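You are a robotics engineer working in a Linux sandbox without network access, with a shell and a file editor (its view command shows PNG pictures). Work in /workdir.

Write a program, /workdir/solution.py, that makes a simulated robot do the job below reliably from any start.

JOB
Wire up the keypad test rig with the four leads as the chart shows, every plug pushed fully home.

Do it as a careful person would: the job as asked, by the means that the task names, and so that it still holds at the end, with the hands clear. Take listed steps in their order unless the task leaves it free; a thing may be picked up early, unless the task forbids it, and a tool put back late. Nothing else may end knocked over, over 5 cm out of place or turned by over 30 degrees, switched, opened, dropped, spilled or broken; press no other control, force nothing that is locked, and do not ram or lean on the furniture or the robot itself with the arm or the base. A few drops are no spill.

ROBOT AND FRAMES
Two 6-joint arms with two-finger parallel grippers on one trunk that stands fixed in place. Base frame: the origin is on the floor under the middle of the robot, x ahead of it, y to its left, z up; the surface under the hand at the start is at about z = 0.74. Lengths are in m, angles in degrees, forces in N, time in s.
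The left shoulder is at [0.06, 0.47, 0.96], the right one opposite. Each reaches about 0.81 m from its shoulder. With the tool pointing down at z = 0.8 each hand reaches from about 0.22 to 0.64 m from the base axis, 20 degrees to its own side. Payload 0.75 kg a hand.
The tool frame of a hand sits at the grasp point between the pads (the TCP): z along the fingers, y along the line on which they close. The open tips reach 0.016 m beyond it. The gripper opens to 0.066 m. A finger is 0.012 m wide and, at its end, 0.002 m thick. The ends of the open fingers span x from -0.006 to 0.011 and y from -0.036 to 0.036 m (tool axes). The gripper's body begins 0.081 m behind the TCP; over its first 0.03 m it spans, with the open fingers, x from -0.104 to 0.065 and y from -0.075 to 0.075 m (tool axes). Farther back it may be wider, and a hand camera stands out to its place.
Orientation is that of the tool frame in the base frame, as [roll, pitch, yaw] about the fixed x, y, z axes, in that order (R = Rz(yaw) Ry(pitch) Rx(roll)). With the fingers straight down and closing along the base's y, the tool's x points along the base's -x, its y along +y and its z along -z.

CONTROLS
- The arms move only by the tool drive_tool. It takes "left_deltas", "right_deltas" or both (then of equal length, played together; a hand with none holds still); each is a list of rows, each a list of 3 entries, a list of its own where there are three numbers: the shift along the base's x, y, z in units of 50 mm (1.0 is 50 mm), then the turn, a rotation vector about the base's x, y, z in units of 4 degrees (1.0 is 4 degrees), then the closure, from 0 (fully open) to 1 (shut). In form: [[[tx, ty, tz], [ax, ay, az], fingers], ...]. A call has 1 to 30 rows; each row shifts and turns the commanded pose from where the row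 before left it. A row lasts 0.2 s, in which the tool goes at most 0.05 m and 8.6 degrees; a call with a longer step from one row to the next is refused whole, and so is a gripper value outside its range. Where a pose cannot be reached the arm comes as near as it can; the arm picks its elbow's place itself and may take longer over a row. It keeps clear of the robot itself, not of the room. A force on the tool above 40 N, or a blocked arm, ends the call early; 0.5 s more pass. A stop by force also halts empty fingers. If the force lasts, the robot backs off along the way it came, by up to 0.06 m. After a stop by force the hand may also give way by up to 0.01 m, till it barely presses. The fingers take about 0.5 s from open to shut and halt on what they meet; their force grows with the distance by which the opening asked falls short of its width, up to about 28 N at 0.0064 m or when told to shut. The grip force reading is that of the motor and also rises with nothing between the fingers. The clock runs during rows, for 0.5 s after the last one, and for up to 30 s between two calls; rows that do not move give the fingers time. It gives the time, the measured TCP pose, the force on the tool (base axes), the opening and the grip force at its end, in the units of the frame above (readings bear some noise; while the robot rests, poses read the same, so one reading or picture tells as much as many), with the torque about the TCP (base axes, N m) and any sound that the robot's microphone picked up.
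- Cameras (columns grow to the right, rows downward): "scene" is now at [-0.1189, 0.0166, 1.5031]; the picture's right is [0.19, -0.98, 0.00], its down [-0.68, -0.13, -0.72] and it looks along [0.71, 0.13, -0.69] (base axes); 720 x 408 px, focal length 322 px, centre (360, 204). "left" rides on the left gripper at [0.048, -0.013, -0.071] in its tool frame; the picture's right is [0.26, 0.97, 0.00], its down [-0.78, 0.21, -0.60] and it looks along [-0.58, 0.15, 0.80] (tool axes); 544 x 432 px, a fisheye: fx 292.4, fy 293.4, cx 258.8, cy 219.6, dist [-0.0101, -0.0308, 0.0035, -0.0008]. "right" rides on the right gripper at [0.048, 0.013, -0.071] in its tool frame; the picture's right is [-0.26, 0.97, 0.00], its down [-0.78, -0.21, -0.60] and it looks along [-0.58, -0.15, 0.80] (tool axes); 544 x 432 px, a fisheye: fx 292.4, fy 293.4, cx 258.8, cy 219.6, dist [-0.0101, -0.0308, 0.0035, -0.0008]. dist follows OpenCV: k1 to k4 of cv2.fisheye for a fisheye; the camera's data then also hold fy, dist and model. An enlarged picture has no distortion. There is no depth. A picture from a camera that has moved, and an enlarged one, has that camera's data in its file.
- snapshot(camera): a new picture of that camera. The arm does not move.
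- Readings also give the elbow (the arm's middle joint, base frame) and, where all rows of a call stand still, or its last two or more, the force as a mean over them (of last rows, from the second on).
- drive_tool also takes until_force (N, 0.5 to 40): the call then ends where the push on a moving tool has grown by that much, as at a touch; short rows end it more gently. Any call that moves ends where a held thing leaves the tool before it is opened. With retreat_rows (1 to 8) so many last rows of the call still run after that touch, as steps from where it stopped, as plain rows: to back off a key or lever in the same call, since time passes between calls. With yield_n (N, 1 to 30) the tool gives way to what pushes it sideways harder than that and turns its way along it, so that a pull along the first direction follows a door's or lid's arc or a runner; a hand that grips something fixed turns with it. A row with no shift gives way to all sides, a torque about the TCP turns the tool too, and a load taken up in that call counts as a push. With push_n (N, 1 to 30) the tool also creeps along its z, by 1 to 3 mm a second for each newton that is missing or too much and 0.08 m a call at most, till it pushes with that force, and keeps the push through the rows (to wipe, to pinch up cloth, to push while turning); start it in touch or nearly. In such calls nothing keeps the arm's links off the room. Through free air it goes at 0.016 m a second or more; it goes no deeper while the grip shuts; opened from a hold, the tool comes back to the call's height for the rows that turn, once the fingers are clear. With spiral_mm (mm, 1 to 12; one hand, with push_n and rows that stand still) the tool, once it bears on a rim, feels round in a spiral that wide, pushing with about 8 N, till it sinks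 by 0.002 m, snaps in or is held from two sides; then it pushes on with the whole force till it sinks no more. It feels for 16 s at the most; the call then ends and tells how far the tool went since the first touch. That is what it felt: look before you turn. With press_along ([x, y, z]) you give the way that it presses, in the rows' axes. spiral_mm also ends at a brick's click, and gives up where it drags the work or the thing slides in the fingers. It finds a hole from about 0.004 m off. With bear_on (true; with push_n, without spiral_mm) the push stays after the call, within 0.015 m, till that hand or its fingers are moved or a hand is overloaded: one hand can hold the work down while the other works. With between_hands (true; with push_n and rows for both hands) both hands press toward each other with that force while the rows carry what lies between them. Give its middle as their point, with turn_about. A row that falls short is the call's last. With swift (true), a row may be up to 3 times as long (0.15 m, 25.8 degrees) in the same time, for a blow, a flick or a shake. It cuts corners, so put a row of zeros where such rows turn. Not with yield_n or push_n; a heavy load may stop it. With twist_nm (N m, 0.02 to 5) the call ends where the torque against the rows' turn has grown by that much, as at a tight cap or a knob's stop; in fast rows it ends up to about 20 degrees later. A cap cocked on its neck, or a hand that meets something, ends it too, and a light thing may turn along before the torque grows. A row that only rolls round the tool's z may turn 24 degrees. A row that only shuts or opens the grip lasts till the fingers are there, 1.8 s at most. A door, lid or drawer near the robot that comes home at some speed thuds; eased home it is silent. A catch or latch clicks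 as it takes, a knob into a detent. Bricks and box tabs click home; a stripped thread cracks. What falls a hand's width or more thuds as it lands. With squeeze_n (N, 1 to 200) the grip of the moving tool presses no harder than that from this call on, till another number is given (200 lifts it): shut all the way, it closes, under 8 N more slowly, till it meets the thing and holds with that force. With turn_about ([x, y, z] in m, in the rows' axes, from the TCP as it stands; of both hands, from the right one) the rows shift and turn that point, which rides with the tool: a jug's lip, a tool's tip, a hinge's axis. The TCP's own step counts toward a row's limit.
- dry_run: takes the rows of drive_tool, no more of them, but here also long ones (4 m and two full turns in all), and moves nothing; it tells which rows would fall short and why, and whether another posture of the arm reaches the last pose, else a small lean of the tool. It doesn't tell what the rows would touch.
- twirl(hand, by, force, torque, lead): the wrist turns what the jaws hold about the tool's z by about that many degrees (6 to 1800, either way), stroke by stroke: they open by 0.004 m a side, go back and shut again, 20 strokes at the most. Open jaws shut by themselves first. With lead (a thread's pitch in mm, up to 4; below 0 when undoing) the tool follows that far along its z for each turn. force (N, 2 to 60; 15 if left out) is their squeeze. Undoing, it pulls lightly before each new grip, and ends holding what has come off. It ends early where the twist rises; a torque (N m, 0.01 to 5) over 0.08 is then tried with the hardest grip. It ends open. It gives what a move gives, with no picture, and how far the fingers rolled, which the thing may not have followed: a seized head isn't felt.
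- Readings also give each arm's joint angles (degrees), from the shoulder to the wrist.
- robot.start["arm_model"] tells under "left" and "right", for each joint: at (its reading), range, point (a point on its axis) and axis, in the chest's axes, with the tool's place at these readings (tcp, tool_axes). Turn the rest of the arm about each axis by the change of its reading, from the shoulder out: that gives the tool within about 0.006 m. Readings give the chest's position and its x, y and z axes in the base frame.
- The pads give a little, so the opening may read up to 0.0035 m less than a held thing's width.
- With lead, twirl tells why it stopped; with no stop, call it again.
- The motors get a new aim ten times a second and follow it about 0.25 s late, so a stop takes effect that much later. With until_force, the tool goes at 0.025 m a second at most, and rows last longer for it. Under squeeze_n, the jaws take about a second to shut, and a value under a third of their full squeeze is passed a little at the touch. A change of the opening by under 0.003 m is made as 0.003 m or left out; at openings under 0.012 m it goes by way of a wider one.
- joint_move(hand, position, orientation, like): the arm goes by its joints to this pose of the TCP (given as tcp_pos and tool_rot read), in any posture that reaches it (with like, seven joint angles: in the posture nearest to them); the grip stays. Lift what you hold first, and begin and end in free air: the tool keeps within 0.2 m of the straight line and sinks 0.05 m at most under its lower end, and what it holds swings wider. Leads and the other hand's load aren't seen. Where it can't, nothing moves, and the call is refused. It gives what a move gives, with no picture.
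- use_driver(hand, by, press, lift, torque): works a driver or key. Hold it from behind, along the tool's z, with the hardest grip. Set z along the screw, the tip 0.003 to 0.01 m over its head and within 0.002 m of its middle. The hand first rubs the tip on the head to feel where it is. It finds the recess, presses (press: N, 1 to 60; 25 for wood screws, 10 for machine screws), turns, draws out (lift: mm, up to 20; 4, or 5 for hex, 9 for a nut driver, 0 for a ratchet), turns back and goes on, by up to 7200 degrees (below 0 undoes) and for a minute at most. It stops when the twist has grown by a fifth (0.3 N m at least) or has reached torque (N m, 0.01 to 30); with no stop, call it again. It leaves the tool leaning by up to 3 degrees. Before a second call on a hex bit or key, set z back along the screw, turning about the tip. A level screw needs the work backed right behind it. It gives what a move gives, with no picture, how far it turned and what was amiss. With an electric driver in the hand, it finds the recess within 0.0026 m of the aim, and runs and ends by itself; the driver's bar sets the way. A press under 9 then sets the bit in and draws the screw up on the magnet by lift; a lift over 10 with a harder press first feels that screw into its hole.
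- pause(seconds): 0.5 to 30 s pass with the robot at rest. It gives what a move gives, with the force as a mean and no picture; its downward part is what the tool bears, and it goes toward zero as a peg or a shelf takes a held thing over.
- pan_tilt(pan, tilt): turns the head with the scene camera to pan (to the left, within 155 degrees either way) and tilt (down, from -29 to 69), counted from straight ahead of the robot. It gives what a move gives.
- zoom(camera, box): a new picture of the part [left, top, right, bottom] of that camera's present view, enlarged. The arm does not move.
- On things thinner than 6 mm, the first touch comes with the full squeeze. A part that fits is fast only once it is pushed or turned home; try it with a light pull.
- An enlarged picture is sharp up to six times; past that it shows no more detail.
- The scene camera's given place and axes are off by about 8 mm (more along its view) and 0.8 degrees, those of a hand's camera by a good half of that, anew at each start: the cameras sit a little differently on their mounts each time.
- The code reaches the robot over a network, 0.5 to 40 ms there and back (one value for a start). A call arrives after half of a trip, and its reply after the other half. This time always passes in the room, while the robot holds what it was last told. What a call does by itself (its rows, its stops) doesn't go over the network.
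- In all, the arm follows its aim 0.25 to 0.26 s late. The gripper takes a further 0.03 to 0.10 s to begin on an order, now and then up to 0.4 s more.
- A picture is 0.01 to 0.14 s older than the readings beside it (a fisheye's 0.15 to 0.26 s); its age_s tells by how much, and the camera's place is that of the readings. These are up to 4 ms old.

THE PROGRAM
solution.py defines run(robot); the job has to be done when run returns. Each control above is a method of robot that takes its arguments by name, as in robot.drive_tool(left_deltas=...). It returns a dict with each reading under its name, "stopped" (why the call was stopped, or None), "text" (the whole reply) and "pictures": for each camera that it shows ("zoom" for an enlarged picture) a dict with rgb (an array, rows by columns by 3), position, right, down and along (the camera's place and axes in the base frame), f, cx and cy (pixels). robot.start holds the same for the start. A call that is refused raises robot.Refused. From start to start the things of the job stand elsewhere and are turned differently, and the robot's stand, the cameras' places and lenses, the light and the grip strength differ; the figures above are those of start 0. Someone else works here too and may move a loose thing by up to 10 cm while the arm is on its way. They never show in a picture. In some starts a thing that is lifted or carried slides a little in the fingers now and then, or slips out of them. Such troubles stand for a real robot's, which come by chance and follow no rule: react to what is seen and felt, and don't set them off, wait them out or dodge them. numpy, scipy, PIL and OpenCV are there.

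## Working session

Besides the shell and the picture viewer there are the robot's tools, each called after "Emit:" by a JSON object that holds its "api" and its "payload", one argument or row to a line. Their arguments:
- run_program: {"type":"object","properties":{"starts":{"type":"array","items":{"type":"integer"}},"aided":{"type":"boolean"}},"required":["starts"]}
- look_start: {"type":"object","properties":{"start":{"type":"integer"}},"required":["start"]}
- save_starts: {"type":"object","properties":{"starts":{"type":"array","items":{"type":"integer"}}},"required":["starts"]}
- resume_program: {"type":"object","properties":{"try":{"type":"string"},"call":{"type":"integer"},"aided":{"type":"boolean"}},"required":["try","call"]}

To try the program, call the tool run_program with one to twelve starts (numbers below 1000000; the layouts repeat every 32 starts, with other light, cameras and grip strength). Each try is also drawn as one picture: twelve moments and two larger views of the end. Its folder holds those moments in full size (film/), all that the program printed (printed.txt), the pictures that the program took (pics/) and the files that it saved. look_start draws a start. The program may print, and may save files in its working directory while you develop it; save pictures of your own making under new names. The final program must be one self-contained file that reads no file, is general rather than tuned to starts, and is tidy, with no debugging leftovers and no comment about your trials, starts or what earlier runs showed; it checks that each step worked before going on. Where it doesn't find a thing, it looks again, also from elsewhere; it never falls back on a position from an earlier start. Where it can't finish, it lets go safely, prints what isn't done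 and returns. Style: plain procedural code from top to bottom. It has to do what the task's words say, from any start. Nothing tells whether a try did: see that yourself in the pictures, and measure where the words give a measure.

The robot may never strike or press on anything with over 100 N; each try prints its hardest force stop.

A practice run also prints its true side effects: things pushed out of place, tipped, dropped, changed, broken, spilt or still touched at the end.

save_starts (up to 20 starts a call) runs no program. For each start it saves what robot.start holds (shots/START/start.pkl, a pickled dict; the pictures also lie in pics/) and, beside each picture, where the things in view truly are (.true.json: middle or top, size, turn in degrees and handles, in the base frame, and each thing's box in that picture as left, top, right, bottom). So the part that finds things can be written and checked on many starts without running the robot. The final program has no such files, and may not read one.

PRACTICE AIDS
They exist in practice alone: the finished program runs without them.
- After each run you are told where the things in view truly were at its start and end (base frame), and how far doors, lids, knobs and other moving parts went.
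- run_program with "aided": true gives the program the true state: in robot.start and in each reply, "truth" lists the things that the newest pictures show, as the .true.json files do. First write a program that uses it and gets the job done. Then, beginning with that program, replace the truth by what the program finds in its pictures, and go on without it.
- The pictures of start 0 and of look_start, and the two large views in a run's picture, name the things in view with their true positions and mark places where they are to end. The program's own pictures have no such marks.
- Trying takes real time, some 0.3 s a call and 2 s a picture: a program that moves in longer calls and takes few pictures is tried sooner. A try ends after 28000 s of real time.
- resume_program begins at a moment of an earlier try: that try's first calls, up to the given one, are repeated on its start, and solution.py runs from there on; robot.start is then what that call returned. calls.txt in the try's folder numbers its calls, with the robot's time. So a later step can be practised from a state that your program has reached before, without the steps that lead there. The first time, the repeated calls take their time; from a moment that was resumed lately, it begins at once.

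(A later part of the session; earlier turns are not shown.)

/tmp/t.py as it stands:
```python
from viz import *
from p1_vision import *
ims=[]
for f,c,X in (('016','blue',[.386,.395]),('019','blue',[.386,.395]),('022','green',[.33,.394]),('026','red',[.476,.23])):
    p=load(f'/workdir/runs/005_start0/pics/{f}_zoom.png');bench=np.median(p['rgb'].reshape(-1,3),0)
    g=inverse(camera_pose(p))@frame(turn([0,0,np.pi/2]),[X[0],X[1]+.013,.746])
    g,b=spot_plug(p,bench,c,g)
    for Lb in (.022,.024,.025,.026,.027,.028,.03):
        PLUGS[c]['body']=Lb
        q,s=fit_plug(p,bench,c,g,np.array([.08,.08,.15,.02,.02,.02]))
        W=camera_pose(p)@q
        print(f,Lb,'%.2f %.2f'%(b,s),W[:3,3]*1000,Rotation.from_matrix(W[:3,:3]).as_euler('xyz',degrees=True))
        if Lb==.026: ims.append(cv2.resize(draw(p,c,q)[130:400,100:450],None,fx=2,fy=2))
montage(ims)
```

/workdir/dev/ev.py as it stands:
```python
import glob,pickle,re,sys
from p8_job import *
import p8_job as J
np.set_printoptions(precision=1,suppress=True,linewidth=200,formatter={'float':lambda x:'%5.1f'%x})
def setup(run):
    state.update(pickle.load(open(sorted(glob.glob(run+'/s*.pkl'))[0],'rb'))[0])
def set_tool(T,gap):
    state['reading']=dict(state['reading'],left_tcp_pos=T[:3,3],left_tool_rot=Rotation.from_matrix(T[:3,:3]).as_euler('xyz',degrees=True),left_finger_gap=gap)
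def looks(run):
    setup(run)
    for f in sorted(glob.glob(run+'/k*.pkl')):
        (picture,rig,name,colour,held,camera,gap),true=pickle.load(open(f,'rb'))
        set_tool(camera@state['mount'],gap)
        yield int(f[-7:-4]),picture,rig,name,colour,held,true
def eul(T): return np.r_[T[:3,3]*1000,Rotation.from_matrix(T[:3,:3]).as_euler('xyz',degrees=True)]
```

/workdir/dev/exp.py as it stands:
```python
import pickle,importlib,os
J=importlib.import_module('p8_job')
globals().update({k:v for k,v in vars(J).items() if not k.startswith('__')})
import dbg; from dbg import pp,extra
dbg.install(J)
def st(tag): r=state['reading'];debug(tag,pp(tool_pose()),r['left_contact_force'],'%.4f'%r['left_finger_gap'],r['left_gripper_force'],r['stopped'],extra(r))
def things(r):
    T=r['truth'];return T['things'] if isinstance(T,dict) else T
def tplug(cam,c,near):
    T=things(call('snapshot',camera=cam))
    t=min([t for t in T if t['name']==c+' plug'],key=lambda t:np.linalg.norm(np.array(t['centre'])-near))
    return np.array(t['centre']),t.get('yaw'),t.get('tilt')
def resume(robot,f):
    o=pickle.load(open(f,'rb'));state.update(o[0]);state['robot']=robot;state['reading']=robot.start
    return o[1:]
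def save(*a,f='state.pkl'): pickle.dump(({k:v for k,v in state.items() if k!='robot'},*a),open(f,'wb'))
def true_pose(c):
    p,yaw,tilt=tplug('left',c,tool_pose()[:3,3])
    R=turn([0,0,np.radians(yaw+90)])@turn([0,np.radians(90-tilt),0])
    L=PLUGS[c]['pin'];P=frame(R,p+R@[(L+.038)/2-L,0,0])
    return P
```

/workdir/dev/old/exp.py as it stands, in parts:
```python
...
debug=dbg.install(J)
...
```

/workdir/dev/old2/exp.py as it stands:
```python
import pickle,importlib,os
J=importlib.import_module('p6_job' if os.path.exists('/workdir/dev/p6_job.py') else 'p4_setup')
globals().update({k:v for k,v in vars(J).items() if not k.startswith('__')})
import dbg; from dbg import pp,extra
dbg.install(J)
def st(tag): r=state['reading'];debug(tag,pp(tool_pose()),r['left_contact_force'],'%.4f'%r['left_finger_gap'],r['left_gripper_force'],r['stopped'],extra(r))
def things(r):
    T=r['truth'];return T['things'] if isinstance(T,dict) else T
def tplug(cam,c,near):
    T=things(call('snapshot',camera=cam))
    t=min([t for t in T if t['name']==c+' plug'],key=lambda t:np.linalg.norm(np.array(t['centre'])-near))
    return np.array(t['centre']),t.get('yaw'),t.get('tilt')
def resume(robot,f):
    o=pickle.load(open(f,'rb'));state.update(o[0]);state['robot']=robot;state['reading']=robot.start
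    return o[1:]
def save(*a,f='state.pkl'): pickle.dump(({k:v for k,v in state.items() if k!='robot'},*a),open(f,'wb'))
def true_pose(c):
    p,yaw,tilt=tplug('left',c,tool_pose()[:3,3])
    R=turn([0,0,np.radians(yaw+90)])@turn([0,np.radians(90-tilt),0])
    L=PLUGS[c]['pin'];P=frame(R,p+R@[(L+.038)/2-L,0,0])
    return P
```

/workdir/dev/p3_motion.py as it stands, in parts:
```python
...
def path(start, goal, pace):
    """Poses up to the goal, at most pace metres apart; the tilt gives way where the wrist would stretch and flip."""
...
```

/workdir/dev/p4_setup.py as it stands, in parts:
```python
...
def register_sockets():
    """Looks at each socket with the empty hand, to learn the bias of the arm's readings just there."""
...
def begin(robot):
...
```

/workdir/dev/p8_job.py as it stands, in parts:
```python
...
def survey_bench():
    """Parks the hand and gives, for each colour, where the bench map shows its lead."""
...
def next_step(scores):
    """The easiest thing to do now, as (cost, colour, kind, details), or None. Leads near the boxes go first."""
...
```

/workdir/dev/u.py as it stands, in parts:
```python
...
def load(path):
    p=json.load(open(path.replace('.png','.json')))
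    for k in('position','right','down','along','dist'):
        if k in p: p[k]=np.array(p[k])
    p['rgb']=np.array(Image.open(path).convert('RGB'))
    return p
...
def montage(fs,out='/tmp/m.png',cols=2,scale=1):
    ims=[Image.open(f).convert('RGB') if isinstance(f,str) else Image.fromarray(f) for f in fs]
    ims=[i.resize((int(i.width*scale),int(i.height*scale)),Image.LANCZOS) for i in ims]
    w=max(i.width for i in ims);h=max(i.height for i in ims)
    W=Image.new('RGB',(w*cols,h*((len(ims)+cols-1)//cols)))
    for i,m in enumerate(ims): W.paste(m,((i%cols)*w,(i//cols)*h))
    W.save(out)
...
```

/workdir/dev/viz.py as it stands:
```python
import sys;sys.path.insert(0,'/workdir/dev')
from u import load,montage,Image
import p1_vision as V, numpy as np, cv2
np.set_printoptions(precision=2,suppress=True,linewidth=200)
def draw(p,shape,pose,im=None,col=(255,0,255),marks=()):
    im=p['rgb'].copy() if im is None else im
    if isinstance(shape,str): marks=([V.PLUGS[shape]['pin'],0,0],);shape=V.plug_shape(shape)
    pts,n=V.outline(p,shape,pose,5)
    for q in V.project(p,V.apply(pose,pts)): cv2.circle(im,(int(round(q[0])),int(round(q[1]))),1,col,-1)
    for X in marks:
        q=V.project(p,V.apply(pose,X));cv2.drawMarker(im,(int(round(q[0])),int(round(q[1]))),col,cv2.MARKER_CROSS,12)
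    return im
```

View /workdir/start0/pics/000_scene.png

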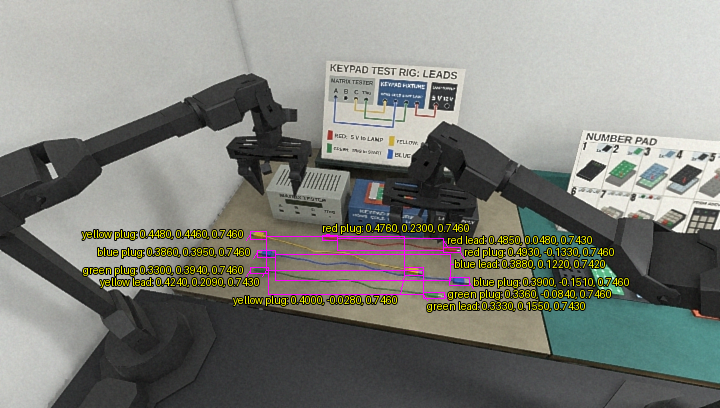

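```bash
cd /workdir; ls shots; ls shots/3 shots/3/pics; ls runs/035_start3 | tr '\n' ' ' | cut -c1-1500; cat runs/035_start3/printed.txt; grep -n "survey\|options\|\* " runs/035_start3/log.txt | cut -c1-220
```

```text
0
1
10
11
12
13
14
15
2
3
4
5
6
7
8
9
shots/3:
pics
start.pkl

shots/3/pics:
000_left.json
000_left.png
000_left.true.json
000_right.json
000_right.png
000_right.true.json
000_scene.json
000_scene.png
000_scene.true.json
c073.pkl c129.pkl c182.pkl c233.pkl c287.pkl c398.pkl calls.txt d001.jpg d001.pkl d002.jpg d002.pkl d003.jpg d003.pkl d004.jpg d004.pkl d005.jpg d005.pkl d006.jpg d006.pkl d007.jpg d007.pkl d008.jpg d008.pkl d009.jpg d009.pkl d010.jpg d010.pkl d011.jpg d011.pkl d012.jpg d012.pkl d013.jpg d013.pkl d014.jpg d014.pkl d015.jpg d015.pkl d016.jpg d016.pkl d018.jpg d018.pkl d019.jpg d019.pkl d020.jpg d020.pkl d021.jpg d021.pkl d022.jpg d022.pkl d023.jpg d023.pkl d024.jpg d024.pkl d026.jpg d026.pkl d027.jpg d027.pkl d028.jpg d028.pkl d029.jpg d029.pkl d030.jpg d030.pkl d031.jpg d031.pkl d032.jpg d032.pkl d034.jpg d034.pkl d035.jpg d035.pkl d036.jpg d036.pkl d037.jpg d037.pkl d038.jpg d038.pkl d039.jpg d039.pkl d040.jpg d040.pkl d042.jpg d042.pkl d043.jpg d043.pkl d044.jpg d044.pkl d045.jpg d045.pkl d046.jpg d046.pkl d047.jpg d047.pkl d048.jpg d048.pkl d050.jpg d050.pkl d051.jpg d051.pkl d052.jpg d052.pkl d053.jpg d053.pkl d054.jpg d054.pkl d055.jpg d055.pkl d056.jpg d056.pkl d058.jpg d058.pkl d059.jpg d059.pkl d060.jpg d060.pkl d062.jpg d062.pkl d063.jpg d063.pkl d064.jpg d064.pkl d066.jpg d066.pkl d067.jpg d067.pkl d068.jpg d068.pkl d069.jpg d069.pkl d071.jpg d071.pkl d072.jpg d072.pkl d073.jpg d073.pkl d074.jpg d074.pkl d075.jpg d075.pkl d076.jpg d076.pkl d077.jpg d077.pkl d079.jpg d079.pkl d080.jpg d080.pkl d081.jpg d081.pkl d083.jpg d083.pkl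 d084.jpg d084.pkl d085.jpg d085.pkl d087.jpg d087.pkl d088.jpg d088.pkl d089.jpg d089.pkl d091.jpg d091.pkl d092.jpg d092.pkl d093.jpg d093.
  46.5  * step green plug TRIG
 106.5  * pushed TRIG True [21.68  0.76  0.06] [-5.2  4.9  4.3]
 113.1  * step green plug START
 167.0  * pushed START True [16.53 -0.23  0.09] [-2.3  2.   4.5]
 174.2  * step red plug LAMP
 235.0  * pushed LAMP True [12.62  0.22 -0.6 ] [-7.   5.7  3.7]
 242.3  * step red plug 5 V
 295.4  * pushed 5 V True [11.9  -0.63 -0.17] [  5.1 -11.    3.8]
 303.2  * step yellow plug ROWS
 359.0  * pushed ROWS True [16.3   0.27 -0.1 ] [-14.1   7.4   8.6]
 365.9  * step yellow cable (array([-53.72,  43.78]), array([-140.,  -60.]))
 387.3  * FAILED
 396.4  * step yellow cable (array([-67.92,   8.74]), array([-120.,  -80.]))
 429.9  * step yellow cable (array([-61.59,  51.3 ]), array([-160.,   20.]))
 470.7  * step blue plug COLS
 529.1  * pushed COLS True [16.36  0.05 -0.23] [-9.6  6.6  4.4]
 536.1  * step blue cable (array([-244.23,  320.91]), array([-160.,  400.]))
 558.4  * FAILED
 568.8  * step blue cable (array([-244.14,  320.83]), array([-160.,  400.]))
 590.9  * FAILED
 601.3  * step blue cable (array([-244.15,  320.81]), array([-160.,  400.]))
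 623.7  * FAILED
 634.4  * step blue cable (array([-244.15,  320.8 ]), array([-160.,  400.]))
 656.8  * FAILED
 667.4  * step blue cable (array([-244.09,  320.78]), array([-160.,  400.]))
 690.0  * FAILED
 700.3  * step blue cable (array([-244.13,  320.78]), array([-160.,  400.]))
 722.8  * FAILED
 733.2  * step blue cable (array([-244.04,  320.71]), array([-160.,  400.]))
 756.0  * FAILED
 759.1  * end {'TRIG': 'green', 'START': 'green', 'LAMP': 'red', '5 V': 'red', 'ROWS': 'yellow', 'COLS': 'blue'}
21:  46.5 #017 survey call 46
22:  46.5    options red [(array([-82.15, 300.12]), 94), (array([-58.97, -91.06]), -79)] [(1.0, 'plug'), (13.4, 'plug')]
23:  46.5    options green [(array([-104.25,  228.59]), 90), (array([ -97.92, -275.12]), -88)] [(0.0, 'plug'), (1.0, 'plug')]
24:  46.5    options yellow [(array([-38.03, 219.17]), 85), (array([ -65.67, -281.03]), -90)] [(3.6, 'plug')]
25:  46.5    options blue [(array([-214.27,  306.89]), 89), (array([-212.06, -266.41]), -89)] [(3.1, 'plug')]
26:  46.5  * step green plug TRIG
83: 106.5  * pushed TRIG True [21.68  0.76  0.06] [-5.2  4.9  4.3]
84: 113.1 #025 survey call 103
85: 113.1    options red [(array([-82.11, 300.16]), 94), (array([-58.98, -91.07]), -79)] [(1.0, 'plug'), (13.4, 'plug')]
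86: 113.1    options green [(array([-106.87, -175.47]), -76)] [(0.0, 'plug')]
87: 113.1    options yellow [(array([-35.85, 219.99]), 78), (array([ -65.67, -281.02]), -90)] [(3.6, 'plug')]
88: 113.1    options blue [(array([-214.25,  306.88]), 89), (array([-212.08, -266.39]), -89)] [(3.1, 'plug')]
89: 113.1  * step green plug START
141: 167.0  * pushed START True [16.53 -0.23  0.09] [-2.3  2.   4.5]
142: 174.2 #033 survey call 155
143: 174.2    options red [(array([-82.12, 300.12]), 94), (array([-58.99, -91.08]), -79)] [(1.0, 'plug')]
144: 174.2    options yellow [(array([-37.95, 218.55]), 84), (array([ -65.69, -281.05]), -90)] [(3.4, 'plug')]
145: 174.2    options blue [(array([-214.28,  306.92]), 89), (array([-212.05, -266.42]), -89)] [(3.1, 'plug')]
146: 174.2  * step red plug LAMP
198: 235.0  * pushed LAMP True [12.62  0.22 -0.6 ] [-7.   5.7  3.7]
199: 242.3 #041 survey call 207
200: 242.3    options red [(array([-64.25,  81.55]), 2)] [(3.0, 'plug')]
201: 242.3    options yellow [(array([-35.82, 219.96]), 78), (array([ -65.69, -281.03]), -90)] [(3.6, 'plug')]
202: 242.3    options blue [(array([-214.29,  306.89]), 89), (array([-212.08, -266.43]), -89)] [(3.1, 'plug')]
203: 242.3  * step red plug 5 V
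256: 295.4  * pushed 5 V True [11.9  -0.63 -0.17] [  5.1 -11.    3.8]
257: 303.2 #049 survey call 260
258: 303.2    options yellow [(array([-37.78, 219.33]), 84), (array([ -65.66, -281.02]), -90)] [(3.4, 'plug')]
259: 303.2    options blue [(array([-214.37,  306.88]), 89), (array([-212.08, -266.43]), -89)] [(3.1, 'plug')]
260: 303.2  * step yellow plug ROWS
311: 359.0  * pushed ROWS True [16.3   0.27 -0.1 ] [-14.1   7.4   8.6]
312: 365.9 #057 survey call 311
313: 365.9    options yellow [(array([-50.93, 221.05]), 90)] [(8.1, 'cable')]
314: 365.9    options blue [(array([-214.25,  306.9 ]), 89), (array([-212.06, -266.43]), -89)] [(3.1, 'plug')]
315: 365.9  * step yellow cable (array([-53.72,  43.78]), array([-140.,  -60.]))
321: 387.3  * FAILED
322: 396.4 #061 survey call 328
323: 396.4    options yellow [(array([-50.09, 220.66]), 90)] [(8.2, 'cable')]
324: 396.4    options blue [(array([-214.22,  306.9 ]), 89), (array([-212.05, -266.45]), -89)] [(3.1, 'plug')]
325: 396.4  * step yellow cable (array([-67.92,   8.74]), array([-120.,  -80.]))
332: 429.9 #065 survey call 347
333: 429.9    options yellow [(array([-46.44, 127.71]), 81)] [(9.8, 'cable')]
334: 429.9    options blue [(array([-214.18,  306.95]), 89), (array([-212.08, -266.39]), -89)] [(3.1, 'plug')]
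335: 429.9  * step yellow cable (array([-61.59,  51.3 ]), array([-160.,   20.]))
344: 470.7 #070 survey call 371
345: 470.7    options yellow [(array([-28.04, 117.25]), 72)] [(13.8, 'cable')]
346: 470.7    options blue [(array([-214.34,  306.89]), 89), (array([-212.07, -266.42]), -89)] [(3.1, 'plug')]
347: 470.7  * step blue plug COLS
400: 529.1  * pushed COLS True [16.36  0.05 -0.23] [-9.6  6.6  4.4]
401: 536.1 #078 survey call 424
402: 536.1    options yellow [(array([-28.11, 117.37]), 72)] []
403: 536.1    options blue [(array([-200.06,  358.47]), 41)] [(5.4, 'cable')]
404: 536.1  * step blue cable (array([-244.23,  320.91]), array([-160.,  400.]))
410: 558.4  * FAILED
411: 568.8 #082 survey call 442
412: 568.8    options yellow [(array([-28.02, 117.38]), 72)] []
413: 568.8    options blue [(array([-200.07,  358.51]), 41)] [(9.4, 'cable')]
414: 568.8  * step blue cable (array([-244.14,  320.83]), array([-160.,  400.]))
420: 590.9  * FAILED
421: 601.3 #086 survey call 460
422: 601.3    options yellow [(array([-28.03, 117.36]), 72)] []
423: 601.3    options blue [(array([-200.1 ,  358.51]), 41)] [(13.4, 'cable')]
424: 601.3  * step blue cable (array([-244.15,  320.81]), array([-160.,  400.]))
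430: 623.7  * FAILED
431: 634.4 #090 survey call 478
432: 634.4    options yellow [(array([-28.04, 117.38]), 72)] []
433: 634.4    options blue [(array([-200.12,  358.53]), 41)] [(17.4, 'cable')]
434: 634.4  * step blue cable (array([-244.15,  320.8 ]), array([-160.,  400.]))
440: 656.8  * FAILED
441: 667.4 #094 survey call 496
442: 667.4    options yellow [(array([-27.95, 117.36]), 72)] []
443: 667.4    options blue [(array([-200.11,  358.57]), 41)] [(21.4, 'cable')]
444: 667.4  * step blue cable (array([-244.09,  320.78]), array([-160.,  400.]))
450: 690.0  * FAILED
451: 700.3 #098 survey call 514
452: 700.3    options yellow [(array([-28.11, 117.37]), 72)] []
453: 700.3    options blue [(array([-200.13,  358.54]), 41)] [(25.4, 'cable')]
454: 700.3  * step blue cable (array([-244.13,  320.78]), array([-160.,  400.]))
460: 722.8  * FAILED
461: 733.2 #102 survey call 532
462: 733.2    options yellow [(array([-28.08, 117.38]), 72)] []
463: 733.2    options blue [(array([-200.15,  358.59]), 41)] [(29.4, 'cable')]
464: 733.2  * step blue cable (array([-244.04,  320.71]), array([-160.,  400.]))
470: 756.0  * FAILED
471: 759.1  * end {'TRIG': 'green', 'START': 'green', 'LAMP': 'red', '5 V': 'red', 'ROWS': 'yellow', 'COLS': 'blue'}
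```

```bash
cd /workdir; python3 -c "
import json,numpy as np
T=json.load(open('shots/3/pics/000_scene.true.json'))
print(json.dumps(T)[:1800])
for s in range(16):
    T=json.load(open(f'shots/{s}/pics/000_scene.true.json'));T=T['things'] if isinstance(T,dict) else T
    print(s,[ (t['name'],np.round(t.get('centre',t.get('top')),3).tolist()) for t in T if 'plug' not in t['name'] and 'lead' not in t['name']][:2])
    for c in ('red','green','yellow','blue'):
        print('   ',c,[(round(t['centre'][0]*1000),round(t['centre'][1]*1000),t.get('yaw')) for t in sorted([t for t in T if t['name']==c+' plug'],key=lambda t:-t['centre'][1])])
"
```

```text
{"time_s": 0.0, "things": [{"name": "red lead", "centre": [0.402, 0.269, 0.743], "corners": [[0.397, 0.429, 0.746], [0.411, 0.109, 0.746], [0.411, 0.109, 0.746], [0.397, 0.429, 0.746]], "top_z": 0.746, "box": [236, 227, 332, 232]}, {"name": "red plug", "centre": [0.395, 0.45, 0.746], "size": [0.012, 0.012, 0.048], "yaw": 5.0, "tilt": 90, "foot_top_z": [0.74, 0.752], "box": [221, 227, 236, 231]}, {"name": "red plug", "centre": [0.414, 0.088, 0.746], "size": [0.012, 0.012, 0.048], "yaw": -170.0, "tilt": 90, "foot_top_z": [0.74, 0.752], "box": [332, 224, 346, 229]}, {"name": "yellow lead", "centre": [0.422, 0.134, 0.743], "corners": [[0.411, -0.08, 0.746], [0.411, -0.08, 0.746], [0.434, 0.348, 0.746], [0.434, 0.348, 0.746]], "top_z": 0.746, "box": [263, 220, 389, 229]}, {"name": "yellow plug", "centre": [0.436, 0.372, 0.746], "size": [0.016, 0.013, 0.051], "yaw": -4.0, "tilt": 90, "foot_top_z": [0.74, 0.753], "box": [248, 217, 263, 223]}, {"name": "yellow plug", "centre": [0.41, -0.104, 0.746], "size": [0.016, 0.013, 0.051], "yaw": 177.0, "tilt": 90, "foot_top_z": [0.74, 0.753], "box": [389, 225, 405, 232]}, {"name": "green lead",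 "centre": [0.375, 0.142, 0.743], "corners": [[0.372, 0.357, 0.746], [0.378, -0.073, 0.746], [0.378, -0.073, 0.746], [0.372, 0.357, 0.746]], "top_z": 0.746, "box": [255, 234, 388, 239]}, {"name": "green plug", "centre": [0.372, 0.381, 0.746], "size": [0.012, 0.012, 0.052], "yaw": 1.0, "tilt": 90, "foot_top_z": [0.74, 0.752], "box": [239, 234, 256, 237]}, {"name": "green plug", "centre": [0.378, -0.097, 0.746], "size": [0.012, 0.012, 0.052], "yaw": -179.0, "tilt": 90, "foot_top_z": [0.74, 0.752], "box": [388, 235, 404, 239]}, {"name": "blue lead", "centre": [0.262, 0.185, 0.742], "corners": [[0.261, 0.435, 0.746], [0.263, -0.065, 0.746], [0.263, -0
0 []
    red [(476, 230, 3.0), (493, -133, -177.0)]
    green [(330, 394, 1.0), (336, -84, -179.0)]
    yellow [(448, 446, -6.0), (400, -28, 175.0)]
    blue [(386, 395, 0.0), (390, -151, -179.0)]
1 []
    red [(464, 215, 5.0), (498, -147, -175.0)]
    green [(332, 340, 2.0), (346, -138, -178.0)]
    yellow [(402, 321, 7.0), (463, -152, -173.0)]
    blue [(321, 480, 0.0), (317, -67, 180.0)]
2 []
    red [(455, 303, 5.0), (499, -57, -173.0)]
    green [(355, 352, 9.0), (430, -120, -171.0)]
    yellow [(509, 269, -9.0), (435, -202, 176.0)]
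    blue [(297, 330, 6.0), (351, -214, -174.0)]
3 []
    red [(395, 450, 5.0), (414, 88, -170.0)]
    green [(372, 381, 1.0), (378, -97, -179.0)]
    yellow [(436, 372, -4.0), (410, -104, 177.0)]
    blue [(261, 459, 0.0), (263, -88, -180.0)]
4 []
    red [(458, 312, -1.0), (419, -49, 171.0)]
    green [(363, 357, -3.0), (339, -120, 177.0)]
    yellow [(400, 277, -3.0), (376, -199, 177.0)]
    blue [(403, 409, 9.0), (477, -127, -166.0)]
5 []
    red [(432, 209, -5.0), (401, -153, 175.0)]
    green [(373, 330, -2.0), (356, -148, 178.0)]
    yellow [(490, 310, -3.0), (462, -166, 177.0)]
    blue [(264, 366, 3.0), (297, -180, -177.0)]
6 [('top frame', [0.46, -0.442, 0.761])]
    red [(372, 235, 8.0), (427, -123, -173.0)]
    green [(441, 353, 6.0), (487, -123, -174.0)]
    yellow [(413, 259, 21.0), (388, -198, -160.0)]
    blue [(277, 327, 1.0), (291, -219, -179.0)]
7 []
    red [(406, 268, 14.0), (408, -90, 166.0)]
    green [(385, 346, -11.0), (295, -124, 169.0)]
    yellow [(435, 354, -5.0), (365, -115, 179.0)]
    blue [(282, 544, -1.0), (276, -3, 179.0)]
8 []
    red [(490, 332, -9.0), (431, -27, 171.0)]
    green [(309, 462, -161.0), (335, -9, 1.0)]
    yellow [(417, 394, -4.0), (356, -77, 162.0)]
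    blue [(310, 336, 12.0), (419, -200, -168.0)]
9 [('top frame', [0.41, -0.442, 0.761])]
    red [(405, 268, 7.0), (449, -93, -173.0)]
    green [(349, 378, 7.0), (408, -96, -173.0)]
    yellow [(334, 223, 0.0), (335, -254, -180.0)]
    blue [(311, 412, -6.0), (255, -132, 174.0)]
10 []
    red [(480, 187, -5.0), (416, -170, 174.0)]
    green [(470, 268, -1.0), (357, -193, 166.0)]
    yellow [(405, 282, -6.0), (474, -181, -175.0)]
    blue [(291, 265, -3.0), (265, -281, 177.0)]
11 []
    red [(419, 242, 4.0), (443, -120, -176.0)]
    green [(306, 373, -5.0), (339, -102, -176.0)]
    yellow [(360, 268, -2.0), (346, -209, 178.0)]
    blue [(274, 310, 2.0), (292, -238, -178.0)]
12 []
    red [(392, 167, 13.0), (415, -194, 178.0)]
    green [(423, 263, 6.0), (463, -213, -175.0)]
    yellow [(389, 255, -6.0), (350, -221, 175.0)]
    blue [(376, 442, -9.0), (287, -98, 171.0)]
13 [('wiring chart', [0.763, 0.103, 0.99])]
    red [(425, 357, -2.0), (413, -6, 178.0)]
    green [(376, 418, 1.0), (384, -60, -179.0)]
    yellow [(322, 426, 3.0), (345, -47, -168.0)]
    blue [(361, 344, -1.0), (318, -200, 175.0)]
14 [('wiring chart', [0.759, 0.2, 0.99])]
    red [(393, 337, 8.0), (383, -22, 170.0)]
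    green [(363, 509, -5.0), (324, 33, 175.0)]
    yellow [(361, 320, 5.0), (444, -145, -170.0)]
    blue [(225, 486, 3.0), (253, -60, -177.0)]
15 []
    red [(503, 240, -7.0), (495, -123, -176.0)]
    green [(484, 310, -8.0), (411, -162, 171.0)]
    yellow [(370, 430, 3.0), (399, -46, -177.0)]
    blue [(350, 501, -2.0), (333, -46, 178.0)]
```

```bash
cd /workdir/dev; python3 -c "
from u import *
import glob
fs=sorted(glob.glob('../runs/035_start3/m*.png'))[:10]
montage(fs,cols=2)
"
```

```text
(no output)
```

View /tmp/m.png

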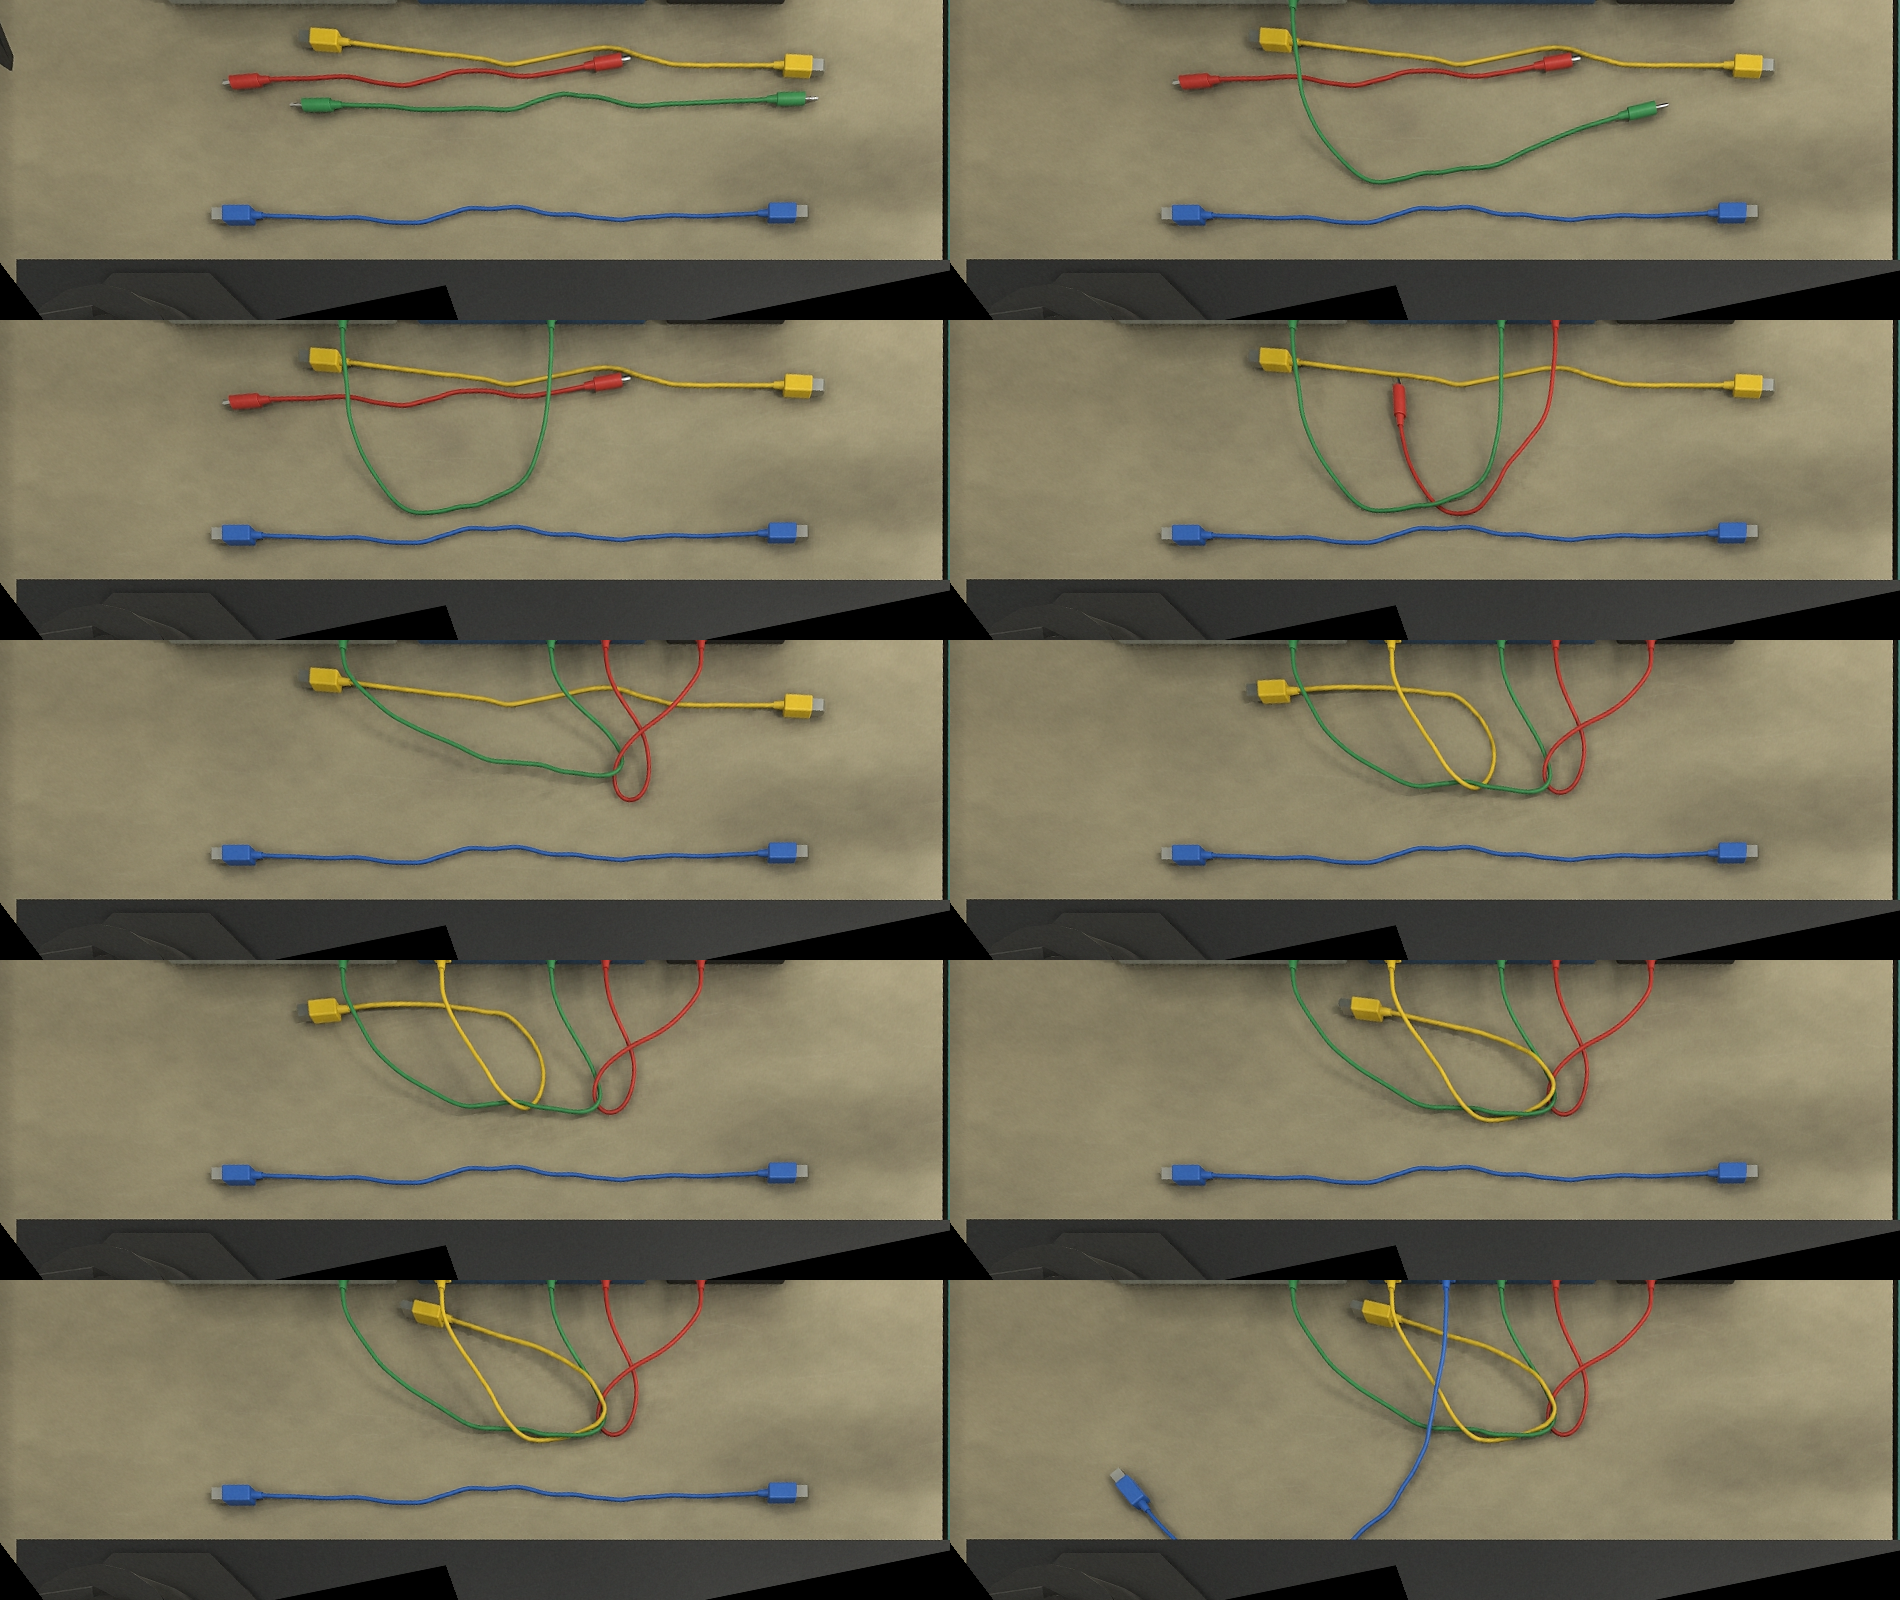

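```bash
cd /workdir; for d in runs/*; do n=$(ls $d | grep -c '^m[0-9]*.png'); s=$(ls $d | grep -c '^s[0-9]*.pkl'); echo -n "$(basename $d):$n/$s  "; done; echo; cat dev/t.py | head -40; du -sh runs; df -h /workdir | tail -1
```

```text
002_start1:0/0  003_start0:0/0  004_start0:0/0  005_start0:0/0  006_start0:0/0  006_start10:0/0  006_start7:0/0  007_start10:0/0  008_start10:0/0  009_start0:0/0  009_start12:0/0  009_start2:0/0  009_start8:0/0  010_start0:0/0  011_start0:0/0  012_start0:0/0  013_start0:0/0  014_start0:0/0  015_start0:0/0  016_start0:0/0  016_start3:0/0  017_start0:0/0  018_start0:0/0  019_start0:0/0  020_start0:0/0  020_start1:0/0  020_start10:0/0  020_start12:0/0  020_start13:0/0  020_start14:0/0  020_start15:0/0  020_start2:0/0  020_start3:0/0  020_start4:0/0  020_start7:0/0  020_start8:0/0  021_start14:0/0  022_start0:0/0  022_start3:0/0  023_start0:4/4  024_start0:0/0  025_start0:0/0  026_start0:0/0  027_start0:0/0  028_start0:13/13  028_start3:40/40  029_start0:0/0  030_start0:1/1  030_start3:1/1  031_start0:0/0  032_start0:0/0  033_start0:0/0  034_start0:1/1  034_start3:1/1  035_start0:10/10  035_start3:16/16  
from ev import *
import p6_plug as P
for run in ('030_start0','030_start3','032_start0'):
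  state.update(pickle.load(open(f'../runs/{run}/c072.pkl','rb'))[0])
  for f in sorted(glob.glob(f'../runs/{run}/k*.pkl')):
    (picture,bias,name,colour,held,camera,gap),true=pickle.load(open(f,'rb'))
    state['bias']=bias;set_tool(as_read(camera@state['mount'],bias),gap);o=[]
    for soft in (.04,.08,.15):
        P.SOFT=soft;l,s=P.match_socket(picture,name,colour,held,12);o+=['%.2f'%l,s[1:]*1000]
    print(run,name,*o)
2.5G	runs
/dev/vda        252G  4.0G   78G   5% /
```

```bash
cd /workdir; cat > solution.py <<'E'
import sys; sys.path.insert(0,'/workdir/dev')
from exp import *
def run(robot):
    if begin(robot):
        register_sockets()
        scores=survey_bench()
        step=next_step(scores)
        debug('* first',step[:3], state['rig0'][:3,3]*1000)
E
```

```text
(no output)
```

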